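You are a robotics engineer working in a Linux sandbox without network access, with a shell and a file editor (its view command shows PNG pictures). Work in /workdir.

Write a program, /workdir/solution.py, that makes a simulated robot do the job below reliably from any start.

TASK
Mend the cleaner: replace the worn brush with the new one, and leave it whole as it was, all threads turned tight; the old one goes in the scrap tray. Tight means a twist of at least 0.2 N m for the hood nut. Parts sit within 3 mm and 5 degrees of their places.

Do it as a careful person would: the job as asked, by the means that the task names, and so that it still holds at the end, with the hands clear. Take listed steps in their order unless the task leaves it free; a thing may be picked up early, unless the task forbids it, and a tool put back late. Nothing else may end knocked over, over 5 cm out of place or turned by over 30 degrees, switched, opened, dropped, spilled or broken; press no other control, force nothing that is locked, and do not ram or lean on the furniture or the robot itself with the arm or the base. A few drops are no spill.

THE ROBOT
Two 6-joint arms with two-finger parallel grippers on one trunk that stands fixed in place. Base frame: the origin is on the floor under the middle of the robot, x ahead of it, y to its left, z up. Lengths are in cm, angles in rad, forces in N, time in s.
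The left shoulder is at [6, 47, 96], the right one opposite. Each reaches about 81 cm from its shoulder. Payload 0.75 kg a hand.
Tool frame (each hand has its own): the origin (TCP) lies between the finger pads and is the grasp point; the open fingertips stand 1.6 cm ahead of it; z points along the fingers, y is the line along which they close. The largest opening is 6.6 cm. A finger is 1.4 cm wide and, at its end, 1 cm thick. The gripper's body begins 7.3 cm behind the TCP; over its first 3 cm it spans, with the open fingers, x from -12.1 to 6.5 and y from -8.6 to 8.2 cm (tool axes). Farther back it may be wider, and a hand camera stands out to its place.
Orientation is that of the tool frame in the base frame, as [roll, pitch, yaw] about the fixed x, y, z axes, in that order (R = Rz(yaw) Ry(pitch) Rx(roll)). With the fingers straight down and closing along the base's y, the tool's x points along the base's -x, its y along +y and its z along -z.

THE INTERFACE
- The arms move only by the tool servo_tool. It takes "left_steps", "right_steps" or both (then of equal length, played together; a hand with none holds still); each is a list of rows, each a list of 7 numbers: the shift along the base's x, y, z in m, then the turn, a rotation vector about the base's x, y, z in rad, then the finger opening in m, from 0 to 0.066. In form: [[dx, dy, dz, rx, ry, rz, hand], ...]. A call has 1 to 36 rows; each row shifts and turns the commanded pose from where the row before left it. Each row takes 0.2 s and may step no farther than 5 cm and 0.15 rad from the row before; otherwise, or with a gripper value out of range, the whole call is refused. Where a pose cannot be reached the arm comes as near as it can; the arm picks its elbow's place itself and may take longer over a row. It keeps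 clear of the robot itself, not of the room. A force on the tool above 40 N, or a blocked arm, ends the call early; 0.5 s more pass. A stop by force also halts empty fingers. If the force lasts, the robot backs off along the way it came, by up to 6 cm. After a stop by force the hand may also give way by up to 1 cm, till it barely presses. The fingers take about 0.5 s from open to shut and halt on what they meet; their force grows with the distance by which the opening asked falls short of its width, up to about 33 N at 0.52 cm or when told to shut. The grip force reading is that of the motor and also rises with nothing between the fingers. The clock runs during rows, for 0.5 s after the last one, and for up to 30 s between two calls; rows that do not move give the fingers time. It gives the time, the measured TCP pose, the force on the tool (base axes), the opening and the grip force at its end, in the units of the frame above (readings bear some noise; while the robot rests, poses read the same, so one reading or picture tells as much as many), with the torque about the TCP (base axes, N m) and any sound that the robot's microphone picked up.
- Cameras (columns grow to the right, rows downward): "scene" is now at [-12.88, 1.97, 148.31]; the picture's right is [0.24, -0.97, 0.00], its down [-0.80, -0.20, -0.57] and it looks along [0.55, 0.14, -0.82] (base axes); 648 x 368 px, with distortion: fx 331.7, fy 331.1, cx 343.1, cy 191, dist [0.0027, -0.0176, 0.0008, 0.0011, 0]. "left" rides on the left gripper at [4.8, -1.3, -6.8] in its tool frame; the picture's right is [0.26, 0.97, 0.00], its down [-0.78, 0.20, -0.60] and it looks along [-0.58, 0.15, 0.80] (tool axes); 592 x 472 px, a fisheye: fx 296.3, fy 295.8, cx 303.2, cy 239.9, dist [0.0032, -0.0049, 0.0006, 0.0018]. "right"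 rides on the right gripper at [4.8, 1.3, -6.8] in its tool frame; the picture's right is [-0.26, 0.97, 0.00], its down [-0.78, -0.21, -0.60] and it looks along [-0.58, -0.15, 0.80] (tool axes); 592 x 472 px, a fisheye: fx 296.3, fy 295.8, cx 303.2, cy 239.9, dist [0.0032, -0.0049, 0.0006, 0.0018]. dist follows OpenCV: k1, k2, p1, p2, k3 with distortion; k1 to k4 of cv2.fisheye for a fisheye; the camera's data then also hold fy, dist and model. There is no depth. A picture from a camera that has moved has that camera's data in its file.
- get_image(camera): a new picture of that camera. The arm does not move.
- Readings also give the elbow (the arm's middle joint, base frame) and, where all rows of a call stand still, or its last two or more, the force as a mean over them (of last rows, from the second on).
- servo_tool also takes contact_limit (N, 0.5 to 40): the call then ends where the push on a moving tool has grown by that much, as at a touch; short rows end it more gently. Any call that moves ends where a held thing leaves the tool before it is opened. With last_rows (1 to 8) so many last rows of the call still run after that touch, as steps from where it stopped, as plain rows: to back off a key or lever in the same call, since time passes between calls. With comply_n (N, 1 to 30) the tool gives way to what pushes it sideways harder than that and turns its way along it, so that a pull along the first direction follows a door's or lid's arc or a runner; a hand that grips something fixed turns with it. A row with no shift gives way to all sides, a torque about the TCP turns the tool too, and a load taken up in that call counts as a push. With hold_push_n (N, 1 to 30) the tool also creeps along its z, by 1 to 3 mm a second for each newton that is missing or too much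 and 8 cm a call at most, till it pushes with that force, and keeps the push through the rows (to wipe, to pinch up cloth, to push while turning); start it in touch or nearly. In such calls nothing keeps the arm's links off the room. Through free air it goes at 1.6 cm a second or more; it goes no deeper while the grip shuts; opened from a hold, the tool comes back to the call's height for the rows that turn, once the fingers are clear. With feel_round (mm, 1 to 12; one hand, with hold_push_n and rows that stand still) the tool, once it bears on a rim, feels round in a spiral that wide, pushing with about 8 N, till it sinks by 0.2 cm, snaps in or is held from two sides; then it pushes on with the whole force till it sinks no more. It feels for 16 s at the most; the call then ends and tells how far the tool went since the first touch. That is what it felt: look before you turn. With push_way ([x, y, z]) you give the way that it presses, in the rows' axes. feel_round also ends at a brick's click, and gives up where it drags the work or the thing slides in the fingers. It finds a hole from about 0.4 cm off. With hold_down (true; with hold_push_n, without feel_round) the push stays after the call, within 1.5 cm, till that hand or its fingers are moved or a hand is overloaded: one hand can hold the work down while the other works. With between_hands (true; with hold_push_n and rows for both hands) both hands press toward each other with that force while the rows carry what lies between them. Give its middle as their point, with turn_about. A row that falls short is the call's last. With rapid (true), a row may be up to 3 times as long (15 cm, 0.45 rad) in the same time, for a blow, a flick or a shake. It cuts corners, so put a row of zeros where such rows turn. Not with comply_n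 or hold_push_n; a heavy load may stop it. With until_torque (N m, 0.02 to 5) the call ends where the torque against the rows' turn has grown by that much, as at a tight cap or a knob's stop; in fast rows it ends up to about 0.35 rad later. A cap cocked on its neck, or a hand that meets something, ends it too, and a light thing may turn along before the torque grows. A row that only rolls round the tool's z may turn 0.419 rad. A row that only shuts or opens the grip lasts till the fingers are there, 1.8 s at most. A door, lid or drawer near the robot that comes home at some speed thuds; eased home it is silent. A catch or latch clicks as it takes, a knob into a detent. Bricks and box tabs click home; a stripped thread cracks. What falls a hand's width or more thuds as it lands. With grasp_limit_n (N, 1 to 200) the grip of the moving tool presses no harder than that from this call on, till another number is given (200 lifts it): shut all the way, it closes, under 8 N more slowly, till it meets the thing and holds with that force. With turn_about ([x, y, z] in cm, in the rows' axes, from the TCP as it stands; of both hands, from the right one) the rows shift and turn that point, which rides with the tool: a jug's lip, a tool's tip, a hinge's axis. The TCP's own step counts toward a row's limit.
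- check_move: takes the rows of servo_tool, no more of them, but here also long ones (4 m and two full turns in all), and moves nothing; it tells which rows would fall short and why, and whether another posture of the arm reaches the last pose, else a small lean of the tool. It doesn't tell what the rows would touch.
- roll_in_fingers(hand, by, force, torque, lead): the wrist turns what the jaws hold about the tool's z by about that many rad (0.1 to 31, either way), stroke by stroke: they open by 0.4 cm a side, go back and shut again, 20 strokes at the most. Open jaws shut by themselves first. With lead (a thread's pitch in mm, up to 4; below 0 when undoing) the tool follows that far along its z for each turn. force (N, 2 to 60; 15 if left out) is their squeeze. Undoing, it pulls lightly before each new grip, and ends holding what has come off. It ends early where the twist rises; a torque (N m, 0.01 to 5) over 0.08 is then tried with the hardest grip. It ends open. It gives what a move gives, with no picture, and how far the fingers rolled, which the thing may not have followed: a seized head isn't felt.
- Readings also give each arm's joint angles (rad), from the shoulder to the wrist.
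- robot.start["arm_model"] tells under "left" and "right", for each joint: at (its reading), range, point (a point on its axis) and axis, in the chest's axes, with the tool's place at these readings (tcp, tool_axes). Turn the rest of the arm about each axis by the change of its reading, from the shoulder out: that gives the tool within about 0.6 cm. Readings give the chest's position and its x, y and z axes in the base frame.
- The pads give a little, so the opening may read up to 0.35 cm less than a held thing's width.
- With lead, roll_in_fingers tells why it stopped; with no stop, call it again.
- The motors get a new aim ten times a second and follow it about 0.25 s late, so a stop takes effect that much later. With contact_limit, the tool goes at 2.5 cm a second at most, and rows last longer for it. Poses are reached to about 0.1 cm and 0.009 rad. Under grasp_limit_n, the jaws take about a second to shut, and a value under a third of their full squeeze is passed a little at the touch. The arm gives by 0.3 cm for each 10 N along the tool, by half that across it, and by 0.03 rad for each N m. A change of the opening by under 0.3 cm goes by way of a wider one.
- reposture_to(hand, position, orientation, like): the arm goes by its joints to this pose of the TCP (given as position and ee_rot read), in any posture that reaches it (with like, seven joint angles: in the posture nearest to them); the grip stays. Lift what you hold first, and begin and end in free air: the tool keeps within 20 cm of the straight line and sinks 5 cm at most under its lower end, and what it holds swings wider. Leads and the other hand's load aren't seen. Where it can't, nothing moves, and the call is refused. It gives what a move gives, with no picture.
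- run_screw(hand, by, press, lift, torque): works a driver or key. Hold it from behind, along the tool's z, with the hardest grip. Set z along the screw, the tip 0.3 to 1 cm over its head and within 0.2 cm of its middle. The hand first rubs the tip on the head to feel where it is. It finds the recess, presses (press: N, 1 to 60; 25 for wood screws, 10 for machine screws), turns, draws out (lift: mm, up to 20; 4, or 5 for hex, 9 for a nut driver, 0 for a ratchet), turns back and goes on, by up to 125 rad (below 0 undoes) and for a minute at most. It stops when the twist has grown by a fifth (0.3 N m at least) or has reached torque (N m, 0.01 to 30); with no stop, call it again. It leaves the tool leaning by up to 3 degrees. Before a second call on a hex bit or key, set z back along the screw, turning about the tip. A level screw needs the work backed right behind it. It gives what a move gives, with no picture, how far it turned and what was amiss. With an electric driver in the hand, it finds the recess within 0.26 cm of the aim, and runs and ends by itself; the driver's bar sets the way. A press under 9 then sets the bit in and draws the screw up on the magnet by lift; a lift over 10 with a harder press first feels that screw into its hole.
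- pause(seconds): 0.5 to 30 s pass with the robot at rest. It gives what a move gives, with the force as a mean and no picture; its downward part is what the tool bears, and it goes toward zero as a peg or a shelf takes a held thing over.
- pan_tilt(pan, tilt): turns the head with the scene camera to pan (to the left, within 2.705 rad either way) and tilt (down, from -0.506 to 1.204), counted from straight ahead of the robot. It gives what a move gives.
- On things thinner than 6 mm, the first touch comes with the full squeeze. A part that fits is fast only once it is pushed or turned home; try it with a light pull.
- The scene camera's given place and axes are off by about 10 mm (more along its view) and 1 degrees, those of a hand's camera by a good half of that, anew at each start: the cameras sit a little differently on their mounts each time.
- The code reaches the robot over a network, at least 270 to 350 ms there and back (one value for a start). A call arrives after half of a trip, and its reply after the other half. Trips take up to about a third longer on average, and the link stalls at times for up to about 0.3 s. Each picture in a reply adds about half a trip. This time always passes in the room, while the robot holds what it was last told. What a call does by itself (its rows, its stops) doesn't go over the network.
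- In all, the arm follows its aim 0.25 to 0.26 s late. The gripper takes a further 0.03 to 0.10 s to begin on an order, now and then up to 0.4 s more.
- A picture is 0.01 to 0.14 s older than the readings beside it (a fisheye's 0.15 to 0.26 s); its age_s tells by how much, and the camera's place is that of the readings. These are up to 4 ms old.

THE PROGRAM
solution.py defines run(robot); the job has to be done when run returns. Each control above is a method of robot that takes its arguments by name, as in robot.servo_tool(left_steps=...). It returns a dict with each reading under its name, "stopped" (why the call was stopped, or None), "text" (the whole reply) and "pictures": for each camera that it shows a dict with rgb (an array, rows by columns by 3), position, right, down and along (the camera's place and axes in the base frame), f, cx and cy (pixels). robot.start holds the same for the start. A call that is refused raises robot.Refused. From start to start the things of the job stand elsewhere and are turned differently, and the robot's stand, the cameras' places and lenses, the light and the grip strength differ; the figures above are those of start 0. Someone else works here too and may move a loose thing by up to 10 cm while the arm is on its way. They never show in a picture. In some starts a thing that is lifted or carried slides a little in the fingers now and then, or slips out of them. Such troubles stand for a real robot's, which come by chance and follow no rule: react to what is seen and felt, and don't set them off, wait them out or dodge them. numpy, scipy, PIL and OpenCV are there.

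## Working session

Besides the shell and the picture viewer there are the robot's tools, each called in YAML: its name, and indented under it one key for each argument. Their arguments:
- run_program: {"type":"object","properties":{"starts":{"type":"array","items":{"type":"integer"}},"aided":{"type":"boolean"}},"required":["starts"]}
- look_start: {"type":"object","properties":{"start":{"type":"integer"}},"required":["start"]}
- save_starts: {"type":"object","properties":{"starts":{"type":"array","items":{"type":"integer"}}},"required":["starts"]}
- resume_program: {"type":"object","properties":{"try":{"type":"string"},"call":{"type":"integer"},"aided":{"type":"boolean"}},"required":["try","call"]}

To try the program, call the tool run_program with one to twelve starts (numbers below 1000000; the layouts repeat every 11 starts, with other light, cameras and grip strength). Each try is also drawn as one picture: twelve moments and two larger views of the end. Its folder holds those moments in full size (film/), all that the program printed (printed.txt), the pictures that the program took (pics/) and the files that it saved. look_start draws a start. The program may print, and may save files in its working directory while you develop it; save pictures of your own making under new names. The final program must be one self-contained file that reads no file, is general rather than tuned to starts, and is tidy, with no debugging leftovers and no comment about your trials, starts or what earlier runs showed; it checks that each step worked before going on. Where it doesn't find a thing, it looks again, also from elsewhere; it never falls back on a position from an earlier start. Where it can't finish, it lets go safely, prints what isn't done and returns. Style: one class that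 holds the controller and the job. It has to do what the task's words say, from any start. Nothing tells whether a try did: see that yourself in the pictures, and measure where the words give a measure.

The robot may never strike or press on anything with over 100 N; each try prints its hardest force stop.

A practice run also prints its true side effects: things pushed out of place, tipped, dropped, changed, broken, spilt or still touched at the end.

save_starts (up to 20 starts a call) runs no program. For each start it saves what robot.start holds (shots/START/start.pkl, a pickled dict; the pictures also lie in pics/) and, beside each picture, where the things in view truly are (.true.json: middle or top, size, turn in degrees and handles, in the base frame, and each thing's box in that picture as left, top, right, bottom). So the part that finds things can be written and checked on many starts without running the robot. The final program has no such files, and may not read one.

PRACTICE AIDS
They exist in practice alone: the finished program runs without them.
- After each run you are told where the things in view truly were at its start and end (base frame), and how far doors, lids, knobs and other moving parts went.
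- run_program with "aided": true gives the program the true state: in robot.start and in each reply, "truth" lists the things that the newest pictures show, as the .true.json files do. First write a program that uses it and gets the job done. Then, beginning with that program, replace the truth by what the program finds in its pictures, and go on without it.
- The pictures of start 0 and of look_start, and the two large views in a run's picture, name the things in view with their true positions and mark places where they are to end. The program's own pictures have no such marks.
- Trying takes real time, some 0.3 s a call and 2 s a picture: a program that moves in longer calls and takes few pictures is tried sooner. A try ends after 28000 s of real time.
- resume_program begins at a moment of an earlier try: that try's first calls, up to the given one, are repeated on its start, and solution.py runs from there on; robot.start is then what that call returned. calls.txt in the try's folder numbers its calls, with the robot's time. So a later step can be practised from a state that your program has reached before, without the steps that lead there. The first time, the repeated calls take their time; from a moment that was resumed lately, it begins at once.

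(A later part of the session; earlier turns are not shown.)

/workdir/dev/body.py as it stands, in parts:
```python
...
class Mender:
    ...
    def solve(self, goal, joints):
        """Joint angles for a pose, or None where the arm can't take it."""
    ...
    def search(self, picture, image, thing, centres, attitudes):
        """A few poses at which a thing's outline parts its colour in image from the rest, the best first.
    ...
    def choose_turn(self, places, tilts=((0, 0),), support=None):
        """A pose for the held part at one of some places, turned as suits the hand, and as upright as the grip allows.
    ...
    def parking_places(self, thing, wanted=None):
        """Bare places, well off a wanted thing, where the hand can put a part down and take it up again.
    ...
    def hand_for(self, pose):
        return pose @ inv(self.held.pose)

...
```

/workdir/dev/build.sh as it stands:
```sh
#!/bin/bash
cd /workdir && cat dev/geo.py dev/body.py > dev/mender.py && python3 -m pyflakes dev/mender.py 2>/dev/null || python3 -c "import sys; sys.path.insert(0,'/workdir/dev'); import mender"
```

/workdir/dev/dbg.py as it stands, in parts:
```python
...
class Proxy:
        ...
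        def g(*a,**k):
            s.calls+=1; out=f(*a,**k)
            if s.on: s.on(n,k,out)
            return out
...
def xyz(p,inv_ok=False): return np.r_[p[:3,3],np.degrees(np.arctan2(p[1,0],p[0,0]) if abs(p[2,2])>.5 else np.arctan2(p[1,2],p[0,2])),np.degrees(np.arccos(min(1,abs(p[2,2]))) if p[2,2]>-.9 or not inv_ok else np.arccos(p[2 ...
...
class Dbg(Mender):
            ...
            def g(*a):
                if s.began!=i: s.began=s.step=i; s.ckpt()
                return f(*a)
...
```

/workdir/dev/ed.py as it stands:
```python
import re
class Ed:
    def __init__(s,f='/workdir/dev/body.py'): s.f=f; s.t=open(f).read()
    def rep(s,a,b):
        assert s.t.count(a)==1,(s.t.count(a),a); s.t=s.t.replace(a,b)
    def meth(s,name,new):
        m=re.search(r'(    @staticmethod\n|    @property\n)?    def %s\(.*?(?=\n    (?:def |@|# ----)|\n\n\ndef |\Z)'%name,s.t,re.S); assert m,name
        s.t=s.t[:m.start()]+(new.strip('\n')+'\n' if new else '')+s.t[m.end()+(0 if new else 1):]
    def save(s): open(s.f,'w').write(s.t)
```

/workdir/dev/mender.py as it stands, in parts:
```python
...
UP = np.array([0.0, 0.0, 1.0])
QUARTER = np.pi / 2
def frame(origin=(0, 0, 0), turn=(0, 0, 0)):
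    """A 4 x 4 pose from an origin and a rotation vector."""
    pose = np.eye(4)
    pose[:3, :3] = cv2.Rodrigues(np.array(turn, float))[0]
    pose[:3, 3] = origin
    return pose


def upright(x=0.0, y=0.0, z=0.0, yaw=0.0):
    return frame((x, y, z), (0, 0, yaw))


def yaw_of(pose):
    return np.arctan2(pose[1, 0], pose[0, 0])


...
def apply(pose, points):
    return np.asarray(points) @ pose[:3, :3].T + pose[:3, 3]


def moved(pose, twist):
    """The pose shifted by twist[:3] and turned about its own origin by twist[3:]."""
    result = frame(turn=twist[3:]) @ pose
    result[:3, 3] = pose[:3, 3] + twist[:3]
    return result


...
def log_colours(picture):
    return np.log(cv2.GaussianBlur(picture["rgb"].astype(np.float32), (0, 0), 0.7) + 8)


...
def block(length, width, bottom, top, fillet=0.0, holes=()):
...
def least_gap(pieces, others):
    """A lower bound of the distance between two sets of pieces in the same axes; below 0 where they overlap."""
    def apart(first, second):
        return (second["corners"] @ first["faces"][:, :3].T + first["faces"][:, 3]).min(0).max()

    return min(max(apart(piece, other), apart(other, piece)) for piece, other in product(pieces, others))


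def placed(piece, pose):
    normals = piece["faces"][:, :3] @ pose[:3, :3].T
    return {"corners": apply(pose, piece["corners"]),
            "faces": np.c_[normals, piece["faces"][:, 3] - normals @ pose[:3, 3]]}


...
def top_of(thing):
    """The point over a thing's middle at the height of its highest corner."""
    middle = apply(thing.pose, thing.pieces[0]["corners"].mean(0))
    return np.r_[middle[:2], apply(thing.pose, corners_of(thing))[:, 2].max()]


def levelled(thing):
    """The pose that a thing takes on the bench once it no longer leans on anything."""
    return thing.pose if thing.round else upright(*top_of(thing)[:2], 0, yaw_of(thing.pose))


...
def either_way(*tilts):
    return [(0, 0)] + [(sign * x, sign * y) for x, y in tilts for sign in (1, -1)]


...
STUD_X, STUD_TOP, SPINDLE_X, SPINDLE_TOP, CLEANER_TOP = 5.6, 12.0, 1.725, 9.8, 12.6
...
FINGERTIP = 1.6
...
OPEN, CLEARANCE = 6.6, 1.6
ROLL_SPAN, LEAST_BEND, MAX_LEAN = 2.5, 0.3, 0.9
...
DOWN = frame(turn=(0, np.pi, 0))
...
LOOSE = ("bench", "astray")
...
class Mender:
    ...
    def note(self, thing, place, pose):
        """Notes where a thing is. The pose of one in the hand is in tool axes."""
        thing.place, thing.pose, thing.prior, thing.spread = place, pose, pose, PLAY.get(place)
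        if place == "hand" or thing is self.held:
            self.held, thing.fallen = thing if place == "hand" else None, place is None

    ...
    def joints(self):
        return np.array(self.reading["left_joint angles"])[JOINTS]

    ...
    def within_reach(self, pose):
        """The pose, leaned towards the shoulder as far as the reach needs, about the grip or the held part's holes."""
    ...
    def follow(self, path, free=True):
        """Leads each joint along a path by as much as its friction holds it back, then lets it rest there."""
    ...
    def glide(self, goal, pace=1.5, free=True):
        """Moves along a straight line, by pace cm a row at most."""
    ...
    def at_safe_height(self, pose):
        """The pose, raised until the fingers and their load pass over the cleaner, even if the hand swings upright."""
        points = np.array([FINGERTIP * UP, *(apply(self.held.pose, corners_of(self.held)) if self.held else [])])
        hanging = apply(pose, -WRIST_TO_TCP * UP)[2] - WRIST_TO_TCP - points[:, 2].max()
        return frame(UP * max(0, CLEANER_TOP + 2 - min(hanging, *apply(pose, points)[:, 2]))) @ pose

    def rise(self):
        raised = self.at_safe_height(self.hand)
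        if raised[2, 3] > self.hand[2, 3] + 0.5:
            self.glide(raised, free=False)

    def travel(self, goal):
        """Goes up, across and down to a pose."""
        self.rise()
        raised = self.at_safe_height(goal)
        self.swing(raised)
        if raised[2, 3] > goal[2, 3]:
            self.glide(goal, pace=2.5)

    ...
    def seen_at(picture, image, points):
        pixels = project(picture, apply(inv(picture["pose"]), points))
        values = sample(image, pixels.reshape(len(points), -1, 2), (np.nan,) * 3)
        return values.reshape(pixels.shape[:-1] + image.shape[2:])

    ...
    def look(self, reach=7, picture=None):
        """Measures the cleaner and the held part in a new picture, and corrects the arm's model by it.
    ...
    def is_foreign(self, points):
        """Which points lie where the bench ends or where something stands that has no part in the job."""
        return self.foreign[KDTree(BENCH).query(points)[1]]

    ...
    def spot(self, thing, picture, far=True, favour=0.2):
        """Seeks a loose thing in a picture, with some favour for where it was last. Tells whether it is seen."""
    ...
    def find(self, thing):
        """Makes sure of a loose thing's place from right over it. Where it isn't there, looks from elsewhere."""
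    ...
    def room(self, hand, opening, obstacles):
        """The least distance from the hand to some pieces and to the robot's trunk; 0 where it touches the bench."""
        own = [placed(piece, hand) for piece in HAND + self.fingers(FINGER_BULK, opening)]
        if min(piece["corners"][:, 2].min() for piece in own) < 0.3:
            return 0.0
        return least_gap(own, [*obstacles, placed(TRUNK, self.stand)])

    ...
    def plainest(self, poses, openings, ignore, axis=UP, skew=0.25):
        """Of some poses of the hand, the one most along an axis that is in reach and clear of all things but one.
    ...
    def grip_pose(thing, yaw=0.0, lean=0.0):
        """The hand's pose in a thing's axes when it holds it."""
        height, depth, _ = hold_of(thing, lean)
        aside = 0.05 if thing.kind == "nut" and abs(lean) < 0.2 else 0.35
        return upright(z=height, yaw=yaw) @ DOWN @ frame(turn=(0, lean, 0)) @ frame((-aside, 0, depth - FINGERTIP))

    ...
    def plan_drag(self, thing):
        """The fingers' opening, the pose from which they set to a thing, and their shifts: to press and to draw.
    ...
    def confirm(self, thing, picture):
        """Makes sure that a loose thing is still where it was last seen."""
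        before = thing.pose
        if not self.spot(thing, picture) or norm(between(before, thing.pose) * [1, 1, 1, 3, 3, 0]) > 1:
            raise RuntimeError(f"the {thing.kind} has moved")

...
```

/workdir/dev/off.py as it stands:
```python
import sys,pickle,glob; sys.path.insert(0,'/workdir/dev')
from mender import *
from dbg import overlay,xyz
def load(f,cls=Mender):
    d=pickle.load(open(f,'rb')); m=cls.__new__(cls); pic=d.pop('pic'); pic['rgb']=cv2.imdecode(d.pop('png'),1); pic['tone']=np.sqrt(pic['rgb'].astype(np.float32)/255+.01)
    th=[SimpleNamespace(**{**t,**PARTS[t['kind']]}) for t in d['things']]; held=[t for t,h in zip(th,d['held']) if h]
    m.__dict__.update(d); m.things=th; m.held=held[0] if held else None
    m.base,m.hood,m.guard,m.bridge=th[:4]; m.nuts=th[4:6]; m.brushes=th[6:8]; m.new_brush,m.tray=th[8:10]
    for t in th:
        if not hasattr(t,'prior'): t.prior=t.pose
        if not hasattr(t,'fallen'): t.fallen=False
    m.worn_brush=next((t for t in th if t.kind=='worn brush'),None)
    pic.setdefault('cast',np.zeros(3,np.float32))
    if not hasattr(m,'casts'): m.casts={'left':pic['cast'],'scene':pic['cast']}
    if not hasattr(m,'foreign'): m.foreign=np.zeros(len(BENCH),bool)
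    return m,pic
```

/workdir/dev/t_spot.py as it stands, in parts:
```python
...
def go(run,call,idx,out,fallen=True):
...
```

View /tmp/m.png

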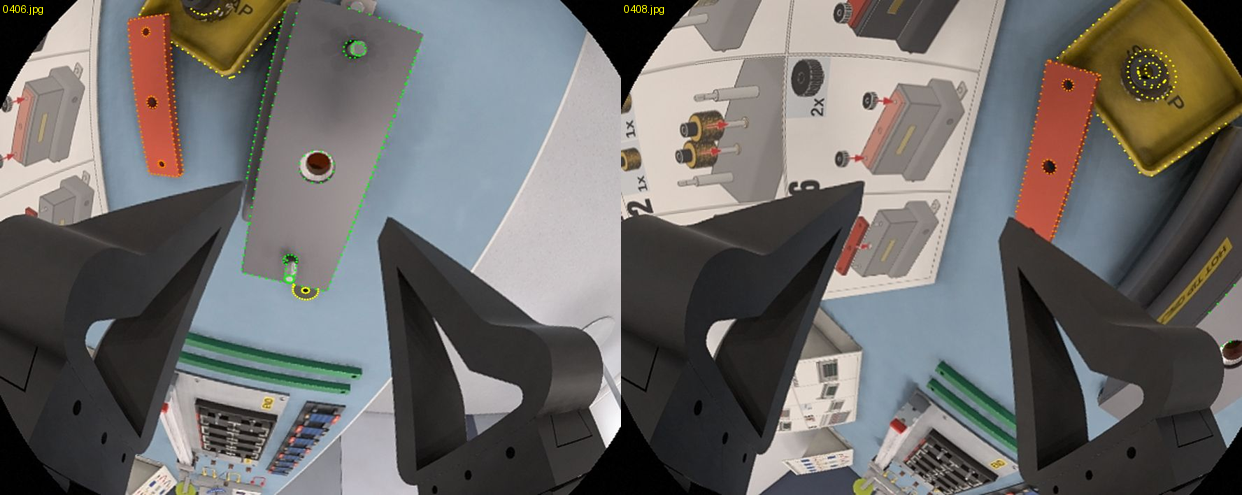

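```bash
cd /workdir/dev; cat > /tmp/e1.py <<'EOF'
from ed import Ed
e=Ed()
# helpers
e.rep('''def hold_of(thing, lean):''','''def on_side(thing, pose):
    return thing.kind == "hood" and abs(pose[2, 2]) < 0.7


def hangs_away(thing, pose):
    """Whether it is the hood, caught on the studs and leaning away from the arm, where the hand can't follow."""
    return thing.kind == "hood" and pose[2, 3] > 3 and -0.7 < pose[1, 2] < -0.25


def grip_axes(thing, pose):
    """The axes, in a thing's own, in which it is gripped: the hood on its side is taken by its top and its foot."""
    middle = frame(thing.pieces[0]["corners"].mean(0))
    return middle @ frame(turn=(-QUARTER * np.sign(pose[2, 1]) * on_side(thing, pose), 0, 0)) @ inv(middle)


def hold_of(thing, lean):''')
e.rep('''STUD_X, STUD_TOP, SPINDLE_X, SPINDLE_TOP, CLEANER_TOP = 5.6, 12.0, 1.725, 9.8, 12.6
''','''STUD_X, STUD_TOP, SPINDLE_X, SPINDLE_TOP, CLEANER_TOP = 5.6, 12.0, 1.725, 9.8, 12.6
HOOD_WIDTH, HOOD_HEIGHT = 5.2, 6.1
''')
e.rep('''(0.5, 0.3), (0.5, -0.3)),
                 grips=[(0, 4.4, 0.4, 5.2), (0.8, 4.7, 0.4, 5.2)],
                 pieces=[block(14.6, 5.2, 0, 6.1, holes=[(-STUD_X, 0.375), (STUD_X, 0.375), (0, 0.8)])]),''',
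'''(0.5, 0.3), (0.5, -0.3), (QUARTER, 0)),
                 grips=[(0, 4.4, 0.4, HOOD_WIDTH), (0.8, 4.7, 0.4, HOOD_WIDTH)], pieces=[
                     block(14.6, HOOD_WIDTH, 0, HOOD_HEIGHT, holes=[(-STUD_X, 0.375), (STUD_X, 0.375), (0, 0.8)])]),''')
e.rep('''ROLL_SPAN, LEAST_BEND, MAX_LEAN = 2.5, 0.3, 0.9''','''ROLL_SPAN, LEAST_BEND, MAX_LEAN, STANDING_LEAN = 2.5, 0.3, 0.9, 1.25''')
# solve
e.rep('''        """Joint angles for a pose, or None where the arm can't take it."""
        for _ in range(40):''','''        """Joint angles for a pose, with elbow and wrist bent the usual way, or None where the arm can't take it."""
        for _ in range(50):''')
e.rep('''            joints[5] = (joints[5] + np.pi) % (2 * np.pi) - np.pi
''','''            if joints[4] < 0:
                joints[3:] += np.pi, -2 * joints[4], np.pi
            joints[3:] = (joints[3:] + np.pi) % (2 * np.pi) - np.pi
''')
e.rep('''joints[4] > LEAST_BEND and abs(joints[5]) < ROLL_SPAN + 0.2
''','''joints[4] > LEAST_BEND and np.abs(joints[3::2]).max() < ROLL_SPAN + 0.2
''')
e.rep('''    def plainest(self, poses, openings, ignore, axis=UP, skew=0.25):
        """Of some poses of the hand, the one most along an axis that is in reach and clear of all things but one.

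        The reach may lean the hand by up to skew more. None if there is no such pose.
        """''','''    def plainest(self, poses, openings, ignore, axis=UP, skew=0.25, lean=MAX_LEAN):
        """Of some poses of the hand, the one most along an axis that is in reach and clear of all things but one.

        It leans no more than lean, and the reach may add up to skew. None if there is no such pose.
        """''')
e.rep('''-pose[2, 2] > np.cos(MAX_LEAN):''','''-pose[2, 2] > np.cos(lean):''')
e.meth('choose_grip','''
    def choose_grip(self, thing, pose):
        """The hand's pose in the axes of a thing at a pose, or None. Takes a tipped part so that it can be set up.

        Where the hood stands close to something, it is taken higher up, with the hand tipped away from that.
        """
        if hangs_away(thing, pose):
            return None
        steps, axes = round(10 * thing.grips[-1][0]), pose @ grip_axes(thing, pose)
        choices = list(product(self.turns(thing), np.arange(-steps, steps + 1) / 10))
        grips = [axes @ self.grip_pose(thing, yaw, lean) for yaw, lean in choices]
        openings = [hold_of(thing, lean)[2] + CLEARANCE for _, lean in choices]
        hand = self.plainest(grips, openings, thing, axes[:3, 2])
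        if hand is None and thing is self.hood and not on_side(thing, pose):
            hand = self.plainest([grip @ frame(-0.8 * UP, (roll, 0, 0)) for grip in grips for roll in (0, -0.15, 0.15)],
                                 OPEN, thing, pose[:3, 2])
        return None if hand is None else inv(pose) @ hand
''')
e.rep('''        thing = self.held
        for tilt, spots in zip''','''        thing, lean = self.held, STANDING_LEAN if self.held.width == HOOD_HEIGHT else MAX_LEAN
        for tilt, spots in zip''')
e.rep('''thing.width + CLEARANCE, support, skew=MAX_LEAN)''','''thing.width + CLEARANCE, support, skew=MAX_LEAN, lean=lean)''')
e.meth('drag_shifts','''
    def clear_shifts(self, thing, pose):
        """Shifts of a thing from a pose over the bare bench, short first. The hood would tip if pushed sideways."""
        obstacles = self.obstacles(thing)
        turns = (0, 6) if thing is self.hood else (3, -3, 2, 4, -2, -4, 0, 6, 1, 5, -1, -5)
        for distance, turn in product(range(2, 17, 2), turns):
            way = upright(yaw=yaw_of(pose) + turn * np.pi / 6)[:3, 0]
            path = [placed(thing.pieces[0], frame(step * way) @ pose) for step in range(1, distance + 2)]
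            if least_gap(path, obstacles) > -0.2 and not self.is_foreign(path[-1]["corners"]).any():
                yield distance * way

    def drag_shifts(self, thing):
        """Clear shifts after which a loose thing, lying level, can be gripped; else those that leave one more to go."""
        def frees(shift):
            end = frame(shift) @ level
            grip = self.choose_grip(thing, end)
            return grip is not None and self.room(self.within_reach(end @ grip), opening, obstacles) > 0.55

        def leads_on(first):
            return any(frees(first + shift) for shift in self.clear_shifts(thing, frame(first) @ level) if shift[1] > 5)

        obstacles, level, opening = self.obstacles(thing), levelled(thing), thing.width + CLEARANCE
        shifts = list(self.clear_shifts(thing, thing.pose))
        return list(islice(filter(frees, shifts), 8)) or list(islice(filter(leads_on, shifts[::-1]), 2))

    @staticmethod
    def touches(point, way):
        """Poses of the hand with its fingertips at a point, side by side across a way."""
        return [upright(*point, np.arctan2(way[1], way[0]) + yaw) @ DOWN @ frame(turn=(0, lean, 0))
                @ frame((-0.4, 0, -FINGERTIP)) for yaw, lean in product((0, np.pi), (0, -0.3, 0.3, -0.6, 0.6))]

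    def plan_nudge(self, hood):
        """Like plan_drag, for the hood that hangs away: its low edge is pushed up and over, back onto the studs."""
        way, edge = np.eye(3)[1], apply(hood.pose, (0, -np.sign(hood.pose[1, 1]) * HOOD_WIDTH / 2, HOOD_HEIGHT))
        touch = self.plainest(self.touches(edge - 1.8 * way - 0.9 * UP, way), 4.0, None, skew=MAX_LEAN)
        shift = (edge[0], 0.2 - HOOD_WIDTH / 2, STUD_TOP + 0.3) - edge
        return None if touch is None else (4.0, touch, 0.8 * way, shift)
''')
e.rep('''        def touches(point, way):
            return [upright(*point, np.arctan2(way[1], way[0]) + yaw) @ DOWN @ frame(turn=(0, lean, 0))
                    @ frame((-0.4, 0, -FINGERTIP)) for yaw, lean in product((0, np.pi), (0, -0.3, 0.3, -0.6, 0.6))]

        if thing.place not in LOOSE or thing.pose[2, 3] > 3:
            return None
        top, level, shifts = top_of(thing), levelled(thing), list(islice(self.drag_shifts(thing), 8))
''','''        if hangs_away(thing, thing.pose):
            return self.plan_nudge(thing)
        if thing.place not in LOOSE or thing.pose[2, 3] > 3:
            return None
        top, level, shifts = top_of(thing), levelled(thing), self.drag_shifts(thing)
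''')
e.rep('self.plainest(touches(behind, way)','self.plainest(self.touches(behind, way)')
e.rep('self.plainest(touches(top, level','self.plainest(self.touches(top, level')
# close_on
e.rep('''        pose = inv(self.hand) @ thing.pose
        if thing.round:
            pose = pose @ upright(yaw=np.arctan2(-pose[1, 0], pose[1, 1]))
        return moved(pose, [0, -pose[1, 3], 0, *np.cross(pose[:3, 1], [0, np.sign(pose[1, 1]), 0])])
''','''        axes = grip_axes(thing, thing.pose)
        pose = inv(self.hand) @ thing.pose @ axes
        if thing.round:
            pose = pose @ upright(yaw=np.arctan2(-pose[1, 0], pose[1, 1]))
        return moved(pose, [0, -pose[1, 3], 0, *np.cross(pose[:3, 1], [0, np.sign(pose[1, 1]), 0])]) @ inv(axes)
''')
# pick
e.rep('''                self.find(thing)
            grip = self.choose_grip(thing, thing.pose)
''','''                self.find(thing)
            if on_side(thing, thing.pose):
                self.tell_top(thing)
            grip = self.choose_grip(thing, thing.pose)
''')
e.rep('''        thing.width = hold_of(thing, np.arctan2(norm(grip[:2, 2]), -grip[2, 2]))[2].round(2)
''','''        lean = np.arctan2(norm(grip[:2, 2]), -grip[2, 2])
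        thing.width = HOOD_HEIGHT if on_side(thing, thing.pose) else hold_of(thing, lean)[2].round(2)
''')
e.rep('''    # ---- Planning
''','''    def tell_top(self, hood):
        """Sets the pose of the hood on its side the right way round: seen from aside, only its top shows a hole."""
        turned = frame(HOOD_HEIGHT * UP, (np.pi, 0, 0))
        if hood.pose[:3, 2] @ (-1, 1, 0) < 0:
            self.note(hood, hood.place, hood.pose @ turned)
        way = hood.pose[:3, 2]
        self.travel(self.at_safe_height(upright(*top_of(hood) + 9 * way, np.arctan2(-way[1], -way[0])) @ DOWN))
        picture = self.look()
        self.confirm(hood, picture)
        spots = apply(hood.pose, [(x, 0, HOOD_HEIGHT) for x in (0, -STUD_X / 2, STUD_X / 2)])
        middle, *beside = self.seen_at(picture, log_colours(picture), spots).mean(1)
        if middle > min(beside) - 0.25:
            self.note(hood, hood.place, hood.pose @ turned)

    # ---- Planning
''')
# put_down / park
e.rep('''        """Puts the held part down at one of some places on the bench or on a support. The fingertips may land first."""
        thing, lift = self.held, frame(0.7 * UP)
        tilts = thing.tilts if thing.round else thing.tilts[:1]
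''','''        """Puts the held part down at one of some places on the bench or on a support. The fingertips may land first.

        The hood that is held by its top and its foot is set on an edge, and tips upright as the fingers draw out.
        """
        thing, lift = self.held, frame(0.7 * UP)
        tilts = thing.tilts if thing.round else either_way((0.4, 0))
''')
e.rep('''[:3] * [1, 1, 0]) @ pose)
        self.rise()
''','''[:3] * [1, 1, 0]) @ pose)
        if thing.width == HOOD_HEIGHT:
            self.glide(self.hand @ frame(-4.5 * UP), pace=0.5, free=False)
        self.rise()
''')
e.rep('''thing.pose[2, 2] < 0.9
            self.spot(thing, self.look())
''','''thing.pose[2, 2] < 0.95
            if thing.fallen:
                self.find(thing)
            else:
                self.spot(thing, self.look())
''')
e.save()
EOF
python3 - <<'EOF'
import sys; sys.path.insert(0,'/workdir/dev'); exec(open('/tmp/e1.py').read())
EOF
./build.sh; awk 'length>120' mender.py; wc -l mender.py
cat > t_rec.py <<'EOF'
import os; os.environ['OMP_NUM_THREADS']='1'
import time
from off import *
np.set_printoptions(precision=2,suppress=True,linewidth=200)
def show(m,t):
    t0=time.time(); g=m.choose_grip(t,t.pose); print(t.kind,xyz(t.pose),'grip',None if g is None else xyz(t.pose@g),'%.1fs'%(time.time()-t0))
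    t0=time.time(); p=m.plan_drag(t); print('  drag',p and (p[0],xyz(p[1]),xyz(m.within_reach(p[1])),p[2],p[3]),'%.1fs'%(time.time()-t0)); return p
m,pic=load('/workdir/runs/046_start114/ov/0218.pkl'); show(m,m.hood)
m,pic=load('/workdir/runs/046_start140/ov/0414.pkl'); p=show(m,m.guard)
if p:
    m.note(m.guard,'bench',frame(p[3])@levelled(m.guard)); p=show(m,m.guard)
    if p: m.note(m.guard,'bench',frame(p[3])@levelled(m.guard)); p=show(m,m.guard)
EOF
python3 t_rec.py; python3 t_spot.py 046_start129:328:1 049_start8:233:1
```

```text
1680 mender.py
hood [-0.05  0.74  5.74 -0.3  26.98] grip None 0.0s
  drag (4.0, array([-0.12, -6.55, 10.69, 90.  ,  0.  ]), array([-0.16, -6.22, 10.65, 89.76, 15.7 ]), array([0. , 0.8, 0. ]), array([0.  , 1.95, 2.31])) 0.1s
guard [  0.42 -12.85   1.29   7.69  10.87] grip None 0.0s
  drag None 16.7s
046_start129 328 hood False None [ 1.17  9.91 14.59  0.22  0.24] m=0.00 cleaner m=0.89 15.9s
049_start8 233 hood False None [ 1.04 12.52  2.6  90.07 89.96] m=0.00 cleaner m=0.88 17.9s[ WARN:0@16.248] global loadsave.cpp:1063 imwrite_ Unsupported depth image for selected encoder is fallbacked to CV_8U.
```

```bash
cd /workdir/dev; V=2 python3 t_spot.py 046_start129:328:1 2>&1 | cut -c1-150 | head -70; grep -n "TRUE brush hood" ../runs/046_start129/log.txt | tail -3;  grep -n "TRUE brush hood" ../runs/049_start8/log.txt | tail -3
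cat > /tmp/t.py <<'EOF'
import os; os.environ['OMP_NUM_THREADS']='1'
import time,sys; sys.path.insert(0,'/workdir/dev')
from off import *
np.set_printoptions(precision=2,suppress=True,linewidth=200)
m,pic=load('/workdir/runs/046_start140/ov/0414.pkl'); g=m.guard
for t in m.things: print(t.kind,t.place,xyz(t.pose))
print(apply(m.stand,m.pivots[1]))
print(np.array(list(m.clear_shifts(g,g.pose))))
print(m.drag_shifts(g))
F=m.foreign.reshape(49,65); R=m.free.reshape(49,65)
for j in range(48,-1,-1): print('%3d '%(j-24)+''.join('#' if F[j,i] else '.' if R[j,i] else ' ' for i in range(65)))
EOF
python3 /tmp/t.py
```

```text
[ WARN:0@26.706] global loadsave.cpp:1063 imwrite_ Unsupported depth image for selected encoder is fallbacked to CV_8U.
   search 0 0.0s
   search 0 0.0s
   search 0 0.1s
   search 1 7.0s
   try bench [ 1.2  16.    0.    0.22  0.  ] -> [ 1.38 16.12  0.01  0.98  0.2 ] m=0.28
   try astray [0.  0.  4.3 0.  0. ] -> [0.06 0.09 4.4  2.26 2.73] m=0.27
   search 1 0.1s
   try astray [ 1.2  16.    0.    0.22  0.  ] -> [ 1.17 16.58  0.44  1.02  5.95] m=0.49
   search 1 0.1s
   try astray [ 1.08 15.66  1.02  5.95  8.02] -> [ 0.85 15.73  1.24  5.3   9.94] m=0.22
   search 1 0.1s
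   try astray [ 2.23 15.85  1.02  0.22  8.02] -> [ 1.63 16.01  1.04 -0.16  2.38] m=0.48
   search 1 0.1s
   try astray [ 1.5  16.01  0.52  0.22 11.46] -> [ 1.76 15.74  0.97 -0.83 11.31] m=0.30
   search 1 0.1s
   try astray [ 1.35 15.69  0.52  0.22 11.46] -> [ 1.23 16.15  0.31  0.88  4.87] m=0.40
   search 1 0.1s
   try astray [ 1.23 17.    1.13 11.68 25.78] -> [ 1.28 16.99  1.07 12.95 26.33] m=0.31
   search 1 0.1s
   try astray [ 1.51 15.27  1.13  0.22 25.78] -> [ 1.44 15.04  1.15  2.87 26.72] m=0.10
   search 1 0.1s
   try astray [ 0.76 15.59  2.5   5.95 20.05] -> [ 0.75 15.63  2.54  5.38 19.7 ] m=0.22
   search 1 0.1s
   try astray [ 3.15 15.7   2.5   0.22 20.05] -> [ 2.78 15.58  2.38 -3.01 16.2 ] m=0.38
   search 1 0.1s
   try astray [ 0.93 17.29  3.3   4.58 33.41] -> [ 0.88 17.31  3.7   5.29 32.53] m=0.22
   search 1 0.1s
   try astray [ 2.22 14.78  3.3  -1.15 33.41] -> [ 2.06 14.57  3.28 -6.03 34.67] m=0.16
   search 1 0.1s
   try astray [ 2.81 17.52  3.3   1.59 33.41] -> [ 2.94 17.32  3.56  0.59 31.02] m=0.18
   search 1 0.1s
   try astray [ 1.25 14.71  3.3   7.32 33.41] -> [ 1.16 14.72  3.2   8.23 33.83] m=0.29
   search 0 0.1s
   search 0 0.1s
   search 4 0.2s
   try astray [ 2.6   1.4   4.3  -5.73  0.  ] -> [ 2.    1.25  4.52 -3.88  8.07] m=0.00
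   search 4 0.2s
   try astray [ 2.58  1.84  5.32 -5.73  8.02] -> [ 2.16  2.47  5.11 -7.22 13.34] m=0.00
   search 4 0.2s
   try astray [-2.59  1.33  5.32 17.19  8.02] -> [-2.52  1.27  5.39 15.29  8.55] m=0.22
   search 4 0.2s
   try astray [-3.12  2.09  4.82 11.46 11.46] -> [-2.9   2.03  4.61 10.81 11.51] m=0.27
   search 4 0.2s
   try astray [  2.82  -0.28   4.82 -17.19  11.46] -> [  2.59  -0.12   4.91 -16.53  12.27] m=0.24
   search 4 0.2s
   try astray [-3.    1.63  5.43  0.   25.78] -> [-3.04  1.8   5.52 -0.28 28.43] m=0.25
   search 4 0.2s
   try astray [  2.61  -0.67   5.43 -17.19  25.78] -> [  2.67  -0.79   5.4  -16.48  27.21] m=0.27
   search 4 0.2s
   try astray [-3.74  2.2   6.8  -5.73 20.05] -> [-3.8   2.61  6.59 -6.17 23.6 ] m=0.00
   search 3 0.2s
   try astray [-1.1  -2.39  6.8  17.19 20.05] -> [-1.24 -3.16  7.33 16.03 17.69] m=0.20
   search 4 0.2s
   try astray [-4.25 -0.23  7.6  21.55 33.41] -> [-3.98 -0.3   7.66 23.41 31.2 ] m=0.18
   search 4 0.2s
   try astray [-0.4  -4.57  7.6  21.55 33.41] -> [-0.06 -4.33  8.45 25.65 35.81] m=0.22
   search 4 0.2s
   try astray [  3.65  -1.28   7.6  -21.55  33.41] -> [  3.6   -1.24   7.61 -22.91  32.63] m=0.11
   search 3 0.2s
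   try astray [ 1.68  0.58  7.6   1.37 33.41] -> [ 1.85  0.27  7.71 -0.82 34.87] m=0.20
   search 2 0.2s
   try astray [ -1.8    4.25   6.9  -90.    90.  ] -> [ -1.8    4.46   6.88 -90.01  89.88] m=0.50
   search 2 0.2s
   try astray [-1.8  -1.85  6.9  90.   90.  ] -> [-1.89 -1.73  6.88 90.55 88.57] m=0.48
   search 4 0.2s
   try astray [3.  2.4 6.2 0.  0. ] -> [ 2.78  2.96  6.32 -0.46  3.66] m=0.32
   search 4 0.2s
   try astray [2.58 3.56 7.22 5.73 8.02] -> [2.93 3.98 7.53 5.47 5.04] m=0.26
   search 4 0.2s
244:[ 193  473.1]      TRUE brush hood [(-0.0, -0.0, 7.3, 0.0, 0)]
271:[ 213  518.8]      TRUE brush hood [(-0.0, -0.0, 7.4, 0.0, 0)]
428:[ 323  775.4]      TRUE brush hood [(1.2, 9.69, 3.1, 0.0, 0)]
305:[ 220  527.7]        TRUE brush hood [(0.99, 9.76, 3.0, 0.0, 0)]
317:[ 228  545.1]    TRUE brush hood [(0.99, 15.41, 2.6, 0.0, 90)]
334:[ 239  571.4]    TRUE brush hood [(0.92, 13.65, 2.6, 0.0, 90)]
base fixed [0. 0. 0. 0. 0.]
hood cleaner [-0.01  0.    4.3  -0.05  0.  ]
guard astray [  0.42 -12.85   1.29   7.69  10.87]
bridge cleaner [0.  0.  9.3 0.  0. ]
nut bench [-17.31   8.75   0.06  -0.     0.04]
nut bench [ 15.85   2.8    0.01 -15.     0.04]
worn brush bench [-7.73 -9.48  0.45 49.77  0.22]
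brush cleaner [1.73 0.   4.4  0.   0.  ]
brush cleaner [-1.73  0.    4.4   0.    0.  ]
tray bench [  -7.96   -9.3     0.17 -115.01    0.31]
[-7.37 57.26 22.32]
[[ 1.22 -1.58  0.  ]
 [ 1.98  0.27  0.  ]
 [ 1.85 -0.76  0.  ]
 [ 2.45 -3.17  0.  ]
 [ 3.96  0.54  0.  ]
 [ 3.7  -1.52  0.  ]
 [ 5.95  0.8   0.  ]
 [ 5.55 -2.28  0.  ]
 [ 7.93  1.07  0.  ]
 [ 7.4  -3.04  0.  ]
 [ 9.91  1.34  0.  ]
 [11.89  1.61  0.  ]
 [13.87  1.87  0.  ]
 [15.86  2.14  0.  ]]
[]
 24 #################################################################
 23 #################################################################
 22 #################################################################
 21 #################################################################
 20 #################################################################
 19 #########....................................................    
 18 ########.....................................................    
 17 #######......................................................    
 16 ######........................................................   
 15 ######.........................................................  
 14 ######.........................................................# 
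 13 ######........................................................###
 12 ######........................................................###
 11 ######........................................................###
 10 ######............... ........................................###
  9 ######..............    ......................................###
  8 ######..............     .....................................###
  7 ######..............     .....................................###
  6 ######...............   ......................................###
  5 ######........................................................###
  4 ######..................                  ....................###
  3 ######..................                    ..................###
  2 ######..................                     .................###
  1 ######................                       .................###
  0 ######................                       .................###
 -1 ######................                       .................###
 -2 ######.................#                     .................###
 -3 ######.................#                     .................###
 -4 ######................                         ...............###
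 -5 ######...............                           ..............###
 -6 ######...............                        .   .............###
 -7 ######..............              .               ............###
 -8 ######..............            .....              ...........###
 -9 ######.............             ....               ...........## 
-10 ######.............             ..............................###
-11 ######.............            ...............................##.
-12 ######.............            ...............................##.
-13 ######..............          ................................##.
-14 ######...............#        ................................##.
-15 ######.................#     ....................................
-16 ######...................#   ....................................
-17 ######...........................................................
-18 ######............................................ ..............
-19 ######..................................########### .............
-20 ######...................###########################.............
-21 ######.......########################################............
-22 ######..#############################################............
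-23 ######..##############################################...........
-24 ######..###############################################..........
```

```bash
cd /workdir/dev; python3 - <<'EOF'
from ed import Ed
e=Ed()
e.rep('''            weights = (steps @ np.c_[attitude[:3, 1], np.cross(attitude[:3, 1], UP)]) ** 2
''','''            level = attitude[:3, np.argmin(np.abs(attitude[2, :2]))]
            weights = (steps @ np.c_[level, np.cross(level, UP)]) ** 2
''')
e.save()
EOF
./build.sh; python3 t_spot.py 046_start129:328:1 049_start8:233:1 2>&1 | cut -c1-170
cat > /tmp/t.py <<'EOF'
import os; os.environ['OMP_NUM_THREADS']='1'
import time,sys; sys.path.insert(0,'/workdir/dev')
from off import *
np.set_printoptions(precision=2,suppress=True,linewidth=200)
def show(m,t):
    t0=time.time(); g=m.choose_grip(t,t.pose); print(t.kind,xyz(t.pose),'grip',None if g is None else xyz(t.pose@g),'%.1fs'%(time.time()-t0))
    if g is not None: return
    t0=time.time(); p=m.plan_drag(t); print('  drag',p and (p[0],xyz(p[1]),xyz(m.within_reach(p[1])),p[2],p[3]),'%.1fs'%(time.time()-t0)); return p
m,pic=load('/workdir/runs/046_start140/ov/0414.pkl'); g=m.guard
m.nuts[1].place=None
for _ in range(4):
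    p=show(m,g)
    if not p: break
    m.note(g,'bench',frame(p[3])@levelled(g))
EOF
python3 /tmp/t.py
```

```text
[ WARN:0@11.029] global loadsave.cpp:1063 imwrite_ Unsupported depth image for selected encoder is fallbacked to CV_8U.
   try astray [  1.49  19.65   2.6  -89.78  90.  ] -> [  1.25  19.78   2.62 -89.6   89.78] m=0.73
   try astray [ 1.51 13.55  2.6  90.22 90.  ] -> [ 1.31 13.57  2.63 90.76 89.92] m=0.95
046_start129 328 hood True astray [ 1.31 13.57  2.63 90.76 89.92] m=0.95 cleaner m=0.89 10.5s
  grip (array([ 1.6 , 16.62,  5.18,  0.76,  0.27]), 'room 6.50') 0.0s
   try astray [  1.1   18.15   2.6  -89.93  90.  ] -> [  1.02  18.49   2.61 -89.76  89.37] m=0.93
049_start8 233 hood True astray [  1.02  18.49   2.61 -89.76  89.37] m=0.93 cleaner m=0.88 8.2s
  grip (array([ 1.36, 15.42,  5.13,  0.24,  0.9 ]), 'room 5.28') 0.0s
guard [  0.42 -12.85   1.29   7.69  10.87] grip None 0.0s
  drag None 14.6s
```

```bash
cd /workdir/dev; cat > /tmp/t.py <<'EOF'
import os; os.environ['OMP_NUM_THREADS']='1'
import time,sys; sys.path.insert(0,'/workdir/dev')
from off import *
np.set_printoptions(precision=2,suppress=True,linewidth=200)
m,pic=load('/workdir/runs/046_start140/ov/0414.pkl'); g=m.guard
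m.nuts[1].place=None
L=levelled(g); obs=m.obstacles(g)
for y in range(6,-14,-2):
    s=''
    for x in range(0,24,2):
        P=upright(x,y,0,yaw_of(L)); 
        if least_gap([placed(g.pieces[0],P)],obs)<0: s+=' ## '; continue
        gr=m.choose_grip(g,P); s+=' .. ' if gr is None else '%4.1f'%m.room(m.within_reach(P@gr),4.8,obs)
    print('%3d'%y,s)
print(m.drag_shifts(g))
print(np.array(list(m.clear_shifts(g,frame((15.86,2.14,0))@L)))[-30:])
EOF
python3 /tmp/t.py
```

```text
  6  ##  ##  ##  ##  ##  ##  ##  ##  2.8 4.0 5.9 7.3
  4  ##  ##  ##  ##  ##  ##  ##  ##  2.6 3.4 4.4 4.6
  2  ##  ##  ##  ##  ##  ##  ##  ##  ##  ..  ..  .. 
  0  ##  ##  ##  ##  ##  ##  ##  ##  ##  ..  ..  .. 
 -2  ##  ##  ##  ##  ##  ##  ##  ##  ##  ..  ..  .. 
 -4  ##  ##  ##  ##  ##  ##  ##  ##  ..  ..  ..  .. 
 -6  ##  ##  ##  ##  ..  ..  ..  ..  ..  ..  ..  .. 
 -8  ##  ##  ##  ..  ..  ..  ..  ..  ..  ..  ..  .. 
-10  ##  ##  ..  ..  ..  ..  ..  ..  ..  ..  ..  .. 
-12  ##  ##  ..  ..  ..  ..  ..  ..  ..  ..  ..  .. 
[array([13.87,  1.87,  0.  ])]
[[ -2.45   3.17   0.  ]
 [  2.45  -3.17   0.  ]
 [ -1.52  -3.7   -0.  ]
 [  3.96   0.54   0.  ]
 [ -3.96  -0.54   0.  ]
 [  3.17   2.45   0.  ]
 [ -3.7    1.52   0.  ]
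 [  3.7   -1.52   0.  ]
 [ -3.17  -2.45  -0.  ]
 [ -0.8    5.95   0.  ]
 [  2.28   5.55   0.  ]
 [ -3.67   4.75   0.  ]
 [ -5.95  -0.8    0.  ]
 [  4.75   3.67   0.  ]
 [ -5.55   2.28   0.  ]
 [ -4.75  -3.67  -0.  ]
 [  3.04   7.4    0.  ]
 [ -7.93  -1.07   0.  ]
 [ -7.4    3.04   0.  ]
 [ -6.33  -4.89  -0.  ]
 [  3.8    9.25   0.  ]
 [ -9.91  -1.34   0.  ]
 [ -9.25   3.8    0.  ]
 [  9.25  -3.8    0.  ]
 [  4.56  11.1    0.  ]
 [-11.89  -1.61   0.  ]
 [ 11.1   -4.56   0.  ]
 [  5.31  12.95   0.  ]
 [ 12.95  -5.31   0.  ]
 [ 14.8   -6.07   0.  ]]
```

```bash
cd /workdir/dev; python3 - <<'EOF'
from ed import Ed
old=open('body_v8.py').read()
import re
src=re.search(r'    def drag_shifts\(.*?(?=\n    def plan_drag)',old,re.S).group(0)
e=Ed()
e.meth('clear_shifts','')
e.meth('drag_shifts',src)
e.rep('levelled(thing), self.drag_shifts(thing)','levelled(thing), list(islice(self.drag_shifts(thing), 8))')
e.save()
EOF
./build.sh; diff body_v8.py body.py | head -220
cat > t_tip.py <<'EOF'
import os; os.environ['OMP_NUM_THREADS']='1'
import time,glob
from off import *
np.set_printoptions(precision=2,suppress=True,linewidth=200)
for run in sorted(glob.glob('/workdir/runs/041_start*'))[:11]:
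    ck=glob.glob(run+'/ck10_*.pkl')
    if not ck: continue
    n=int(ck[0].split('_')[-1][:-4]); f=[p for p in sorted(glob.glob(run+'/ov/*.pkl')) if int(p[-8:-4])>n][0]
    m,pic=load(f); h=m.hood
    MID=frame(3.05*UP); res=[]
    for gy in (0,np.pi):
        grip=MID@frame(turn=(QUARTER,0,0))@inv(MID)@m.grip_pose(h,gy)
        m.note(h,'hand',inv(grip)); h.width=HOOD_HEIGHT; t0=time.time()
        try:
            pose=m.choose_turn((frame(.7*UP)@p for p in islice(m.parking_places(h),0,200,5)),either_way((.4,0))); hand=m.hand_for(pose)
            print(run[-3:],'footside y%+d'%-np.sign(h.pose[1,2]),xyz(pose),*[m.solve(m.within_reach(g),m.joints) for g in (hand,m.at_safe_height(hand))],'room %.1f'%m.room(hand,OPEN,m.obstacles()),'%.0fs'%(time.time()-t0))
        except RuntimeError as e: print(run[-3:],'footside y%+d'%-np.sign(h.pose[1,2]),e,'%.0fs'%(time.time()-t0))
EOF
python3 t_tip.py
```

```text
39a40,54
> def on_side(thing, pose):
>     return thing.kind == "hood" and abs(pose[2, 2]) < 0.7
> 
> 
> def hangs_away(thing, pose):
>     """Whether it is the hood, caught on the studs and leaning away from the arm, where the hand can't follow."""
>     return thing.kind == "hood" and pose[2, 3] > 3 and -0.7 < pose[1, 2] < -0.25
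> 
> 
> def grip_axes(thing, pose):
>     """The axes, in a thing's own, in which it is gripped: the hood on its side is taken by its top and its foot."""
>     middle = frame(thing.pieces[0]["corners"].mean(0))
>     return middle @ frame(turn=(-QUARTER * np.sign(pose[2, 1]) * on_side(thing, pose), 0, 0)) @ inv(middle)
> 
> 
84a100
> HOOD_WIDTH, HOOD_HEIGHT = 5.2, 6.1
115,117c131,133
<                  tilts=either_way((0, 0.14), (0.2, 0), (0.45, 0), (0, 0.35), (0.5, 0.3), (0.5, -0.3)),
<                  grips=[(0, 4.4, 0.4, 5.2), (0.8, 4.7, 0.4, 5.2)],
<                  pieces=[block(14.6, 5.2, 0, 6.1, holes=[(-STUD_X, 0.375), (STUD_X, 0.375), (0, 0.8)])]),
---
>                  tilts=either_way((0, 0.14), (0.2, 0), (0.45, 0), (0, 0.35), (0.5, 0.3), (0.5, -0.3), (QUARTER, 0)),
>                  grips=[(0, 4.4, 0.4, HOOD_WIDTH), (0.8, 4.7, 0.4, HOOD_WIDTH)], pieces=[
>                      block(14.6, HOOD_WIDTH, 0, HOOD_HEIGHT, holes=[(-STUD_X, 0.375), (STUD_X, 0.375), (0, 0.8)])]),
148c164
< ROLL_SPAN, LEAST_BEND, MAX_LEAN = 2.5, 0.3, 0.9
---
> ROLL_SPAN, LEAST_BEND, MAX_LEAN, STANDING_LEAN = 2.5, 0.3, 0.9, 1.25
247,248c263,264
<         """Joint angles for a pose, or None where the arm can't take it."""
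<         for _ in range(40):
---
>         """Joint angles for a pose, with elbow and wrist bent the usual way, or None where the arm can't take it."""
>         for _ in range(50):
256c272,274
<             joints[5] = (joints[5] + np.pi) % (2 * np.pi) - np.pi
---
>             if joints[4] < 0:
>                 joints[3:] += np.pi, -2 * joints[4], np.pi
>             joints[3:] = (joints[3:] + np.pi) % (2 * np.pi) - np.pi
492c510,511
<             weights = (steps @ np.c_[attitude[:3, 1], np.cross(attitude[:3, 1], UP)]) ** 2
---
>             level = attitude[:3, np.argmin(np.abs(attitude[2, :2]))]
>             weights = (steps @ np.c_[level, np.cross(level, UP)]) ** 2
849a869,882
>     def tell_top(self, hood):
>         """Sets the pose of the hood on its side the right way round: seen from aside, only its top shows a hole."""
>         turned = frame(HOOD_HEIGHT * UP, (np.pi, 0, 0))
>         if hood.pose[:3, 2] @ (-1, 1, 0) < 0:
>             self.note(hood, hood.place, hood.pose @ turned)
>         way = hood.pose[:3, 2]
>         self.travel(self.at_safe_height(upright(*top_of(hood) + 9 * way, np.arctan2(-way[1], -way[0])) @ DOWN))
>         picture = self.look()
>         self.confirm(hood, picture)
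>         spots = apply(hood.pose, [(x, 0, HOOD_HEIGHT) for x in (0, -STUD_X / 2, STUD_X / 2)])
>         middle, *beside = self.seen_at(picture, log_colours(picture), spots).mean(1)
>         if middle > min(beside) - 0.25:
>             self.note(hood, hood.place, hood.pose @ turned)
> 
868c901
<         return all(joints is not None and joints[4] > LEAST_BEND and abs(joints[5]) < ROLL_SPAN + 0.2
---
>         return all(joints is not None and joints[4] > LEAST_BEND and np.abs(joints[3::2]).max() < ROLL_SPAN + 0.2
871c904
<     def plainest(self, poses, openings, ignore, axis=UP, skew=0.25):
---
>     def plainest(self, poses, openings, ignore, axis=UP, skew=0.25, lean=MAX_LEAN):
874c907
<         The reach may lean the hand by up to skew more. None if there is no such pose.
---
>         It leans no more than lean, and the reach may add up to skew. None if there is no such pose.
880c913
<             if forced < skew and -pose[2, 2] > np.cos(MAX_LEAN):
---
>             if forced < skew and -pose[2, 2] > np.cos(lean):
907c940,942
<         steps = round(10 * thing.grips[-1][0])
---
>         if hangs_away(thing, pose):
>             return None
>         steps, axes = round(10 * thing.grips[-1][0]), pose @ grip_axes(thing, pose)
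909c944
<         grips = [pose @ self.grip_pose(thing, yaw, lean) for yaw, lean in choices]
---
>         grips = [axes @ self.grip_pose(thing, yaw, lean) for yaw, lean in choices]
911,912c946,947
<         hand = self.plainest(grips, openings, thing, pose[:3, 2])
<         if hand is None and thing is self.hood:
---
>         hand = self.plainest(grips, openings, thing, axes[:3, 2])
>         if hand is None and thing is self.hood and not on_side(thing, pose):
922c957
<         thing = self.held
---
>         thing, lean = self.held, STANDING_LEAN if self.held.width == HOOD_HEIGHT else MAX_LEAN
927c962
<                 hand = self.plainest(hands, thing.width + CLEARANCE, support, skew=MAX_LEAN)
---
>                 hand = self.plainest(hands, thing.width + CLEARANCE, support, skew=MAX_LEAN, lean=lean)
977a1013,1025
>     @staticmethod
>     def touches(point, way):
>         """Poses of the hand with its fingertips at a point, side by side across a way."""
>         return [upright(*point, np.arctan2(way[1], way[0]) + yaw) @ DOWN @ frame(turn=(0, lean, 0))
>                 @ frame((-0.4, 0, -FINGERTIP)) for yaw, lean in product((0, np.pi), (0, -0.3, 0.3, -0.6, 0.6))]
> 
>     def plan_nudge(self, hood):
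>         """Like plan_drag, for the hood that hangs away: its low edge is pushed up and over, back onto the studs."""
>         way, edge = np.eye(3)[1], apply(hood.pose, (0, -np.sign(hood.pose[1, 1]) * HOOD_WIDTH / 2, HOOD_HEIGHT))
>         touch = self.plainest(self.touches(edge - 1.8 * way - 0.9 * UP, way), 4.0, None, skew=MAX_LEAN)
>         shift = (edge[0], 0.2 - HOOD_WIDTH / 2, STUD_TOP + 0.3) - edge
>         return None if touch is None else (4.0, touch, 0.8 * way, shift)
> 
983,986c1031,1032
<         def touches(point, way):
<             return [upright(*point, np.arctan2(way[1], way[0]) + yaw) @ DOWN @ frame(turn=(0, lean, 0))
<                     @ frame((-0.4, 0, -FINGERTIP)) for yaw, lean in product((0, np.pi), (0, -0.3, 0.3, -0.6, 0.6))]
< 
---
>         if hangs_away(thing, thing.pose):
>             return self.plan_nudge(thing)
995c1041
<             touch = self.plainest(touches(behind, way), opening, None, skew=MAX_LEAN)
---
>             touch = self.plainest(self.touches(behind, way), opening, None, skew=MAX_LEAN)
1001c1047
<         touch = self.plainest(touches(top, level[:3, 1]), opening, thing, skew=MAX_LEAN)
---
>         touch = self.plainest(self.touches(top, level[:3, 1]), opening, thing, skew=MAX_LEAN)
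1028c1074,1075
<         pose = inv(self.hand) @ thing.pose
---
>         axes = grip_axes(thing, thing.pose)
>         pose = inv(self.hand) @ thing.pose @ axes
1031c1078
<         return moved(pose, [0, -pose[1, 3], 0, *np.cross(pose[:3, 1], [0, np.sign(pose[1, 1]), 0])])
---
>         return moved(pose, [0, -pose[1, 3], 0, *np.cross(pose[:3, 1], [0, np.sign(pose[1, 1]), 0])]) @ inv(axes)
1044a1092,1093
>             if on_side(thing, thing.pose):
>                 self.tell_top(thing)
1051c1100,1101
<         thing.width = hold_of(thing, np.arctan2(norm(grip[:2, 2]), -grip[2, 2]))[2].round(2)
---
>         lean = np.arctan2(norm(grip[:2, 2]), -grip[2, 2])
>         thing.width = HOOD_HEIGHT if on_side(thing, thing.pose) else hold_of(thing, lean)[2].round(2)
1109c1159,1162
<         """Puts the held part down at one of some places on the bench or on a support. The fingertips may land first."""
---
>         """Puts the held part down at one of some places on the bench or on a support. The fingertips may land first.
> 
>         The hood that is held by its top and its foot is set on an edge, and tips upright as the fingers draw out.
>         """
1111c1164
<         tilts = thing.tilts if thing.round else thing.tilts[:1]
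---
>         tilts = thing.tilts if thing.round else either_way((0.4, 0))
1120a1174,1175
>         if thing.width == HOOD_HEIGHT:
>             self.glide(self.hand @ frame(-4.5 * UP), pace=0.5, free=False)
1132,1133c1187,1191
<             thing.parking, thing.fallen = None, thing.pose[2, 2] < 0.9
<             self.spot(thing, self.look())
---
>             thing.parking, thing.fallen = None, thing.pose[2, 2] < 0.95
>             if thing.fallen:
>                 self.find(thing)
>             else:
>                 self.spot(thing, self.look())
163 footside y-1 the hand has no room to put the hood down 4s
163 footside y+1 [  0.    11.19   1.71 180.    22.92] [ 0.27  0.61  2.45  2.61  1.07 -1.52] [ 0.27 -0.28  2.3   1.56  0.43 -0.19] room 3.3 3s
164 footside y-1 the hand has no room to put the hood down 4s
164 footside y+1 [  2.    11.19   1.71 180.    22.92] [ 0.25  0.65  2.22  2.63  0.97 -1.34] [ 0.25 -0.08  2.09  1.62  0.48 -0.12] room 7.0 3s
165 footside y-1 the hand has no room to put the hood down 4s
165 footside y+1 [  0.    11.19   1.71 180.    22.92] [ 0.27  0.63  2.42  2.6   1.1  -1.52] [ 0.27 -0.26  2.28  1.58  0.48 -0.23] room 3.7 3s
166 footside y-1 the hand has no room to put the hood down 6s
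166 footside y+1 [  8.    14.19   1.71 180.    22.92] [ 0.21  0.63  2.32  2.49  0.99 -1.42] [ 0.21 -0.16  2.17  1.5   0.5  -0.16] room 6.7 4s
169 footside y-1 the hand has no room to put the hood down 6s
169 footside y+1 [  5.    14.19   1.71 180.    22.92] [ 0.32  0.63  2.37  2.58  1.03 -1.5 ] [ 0.32 -0.21  2.23  1.53  0.41 -0.21] room 4.6 4s
170 footside y-1 the hand has no room to put the hood down 4s
170 footside y+1 the hand has no room to put the hood down 5s
171 footside y-1 the hand has no room to put the hood down 3s
171 footside y+1 [  2.    11.19   1.71 180.    22.92] [ 0.06  0.61  2.56  2.48  1.15 -1.62] [ 0.06 -0.4   2.39  1.5   0.59 -0.22] room 0.5 2s
172 footside y-1 [20.   11.81  1.71 -0.   22.92] [ 0.45  1.15  0.66 -0.73  1.61  0.86] [ 0.55  0.87  0.67 -1.27  1.84  0.3 ] room 0.5 4s
172 footside y+1 [ 20.    14.19   1.71 180.    22.92] [-0.15  0.78  1.83  1.93  0.91 -1.07] [-0.15  0.22  1.71  1.34  0.86 -0.17] room 6.3 5s
173 footside y-1 the hand has no room to put the hood down 3s
173 footside y+1 [  7.    16.19   1.71 180.    22.92] [ 0.19  0.62  2.4   2.53  1.06 -1.53] [ 0.19 -0.23  2.25  1.55  0.52 -0.25] room 5.0 2s
```

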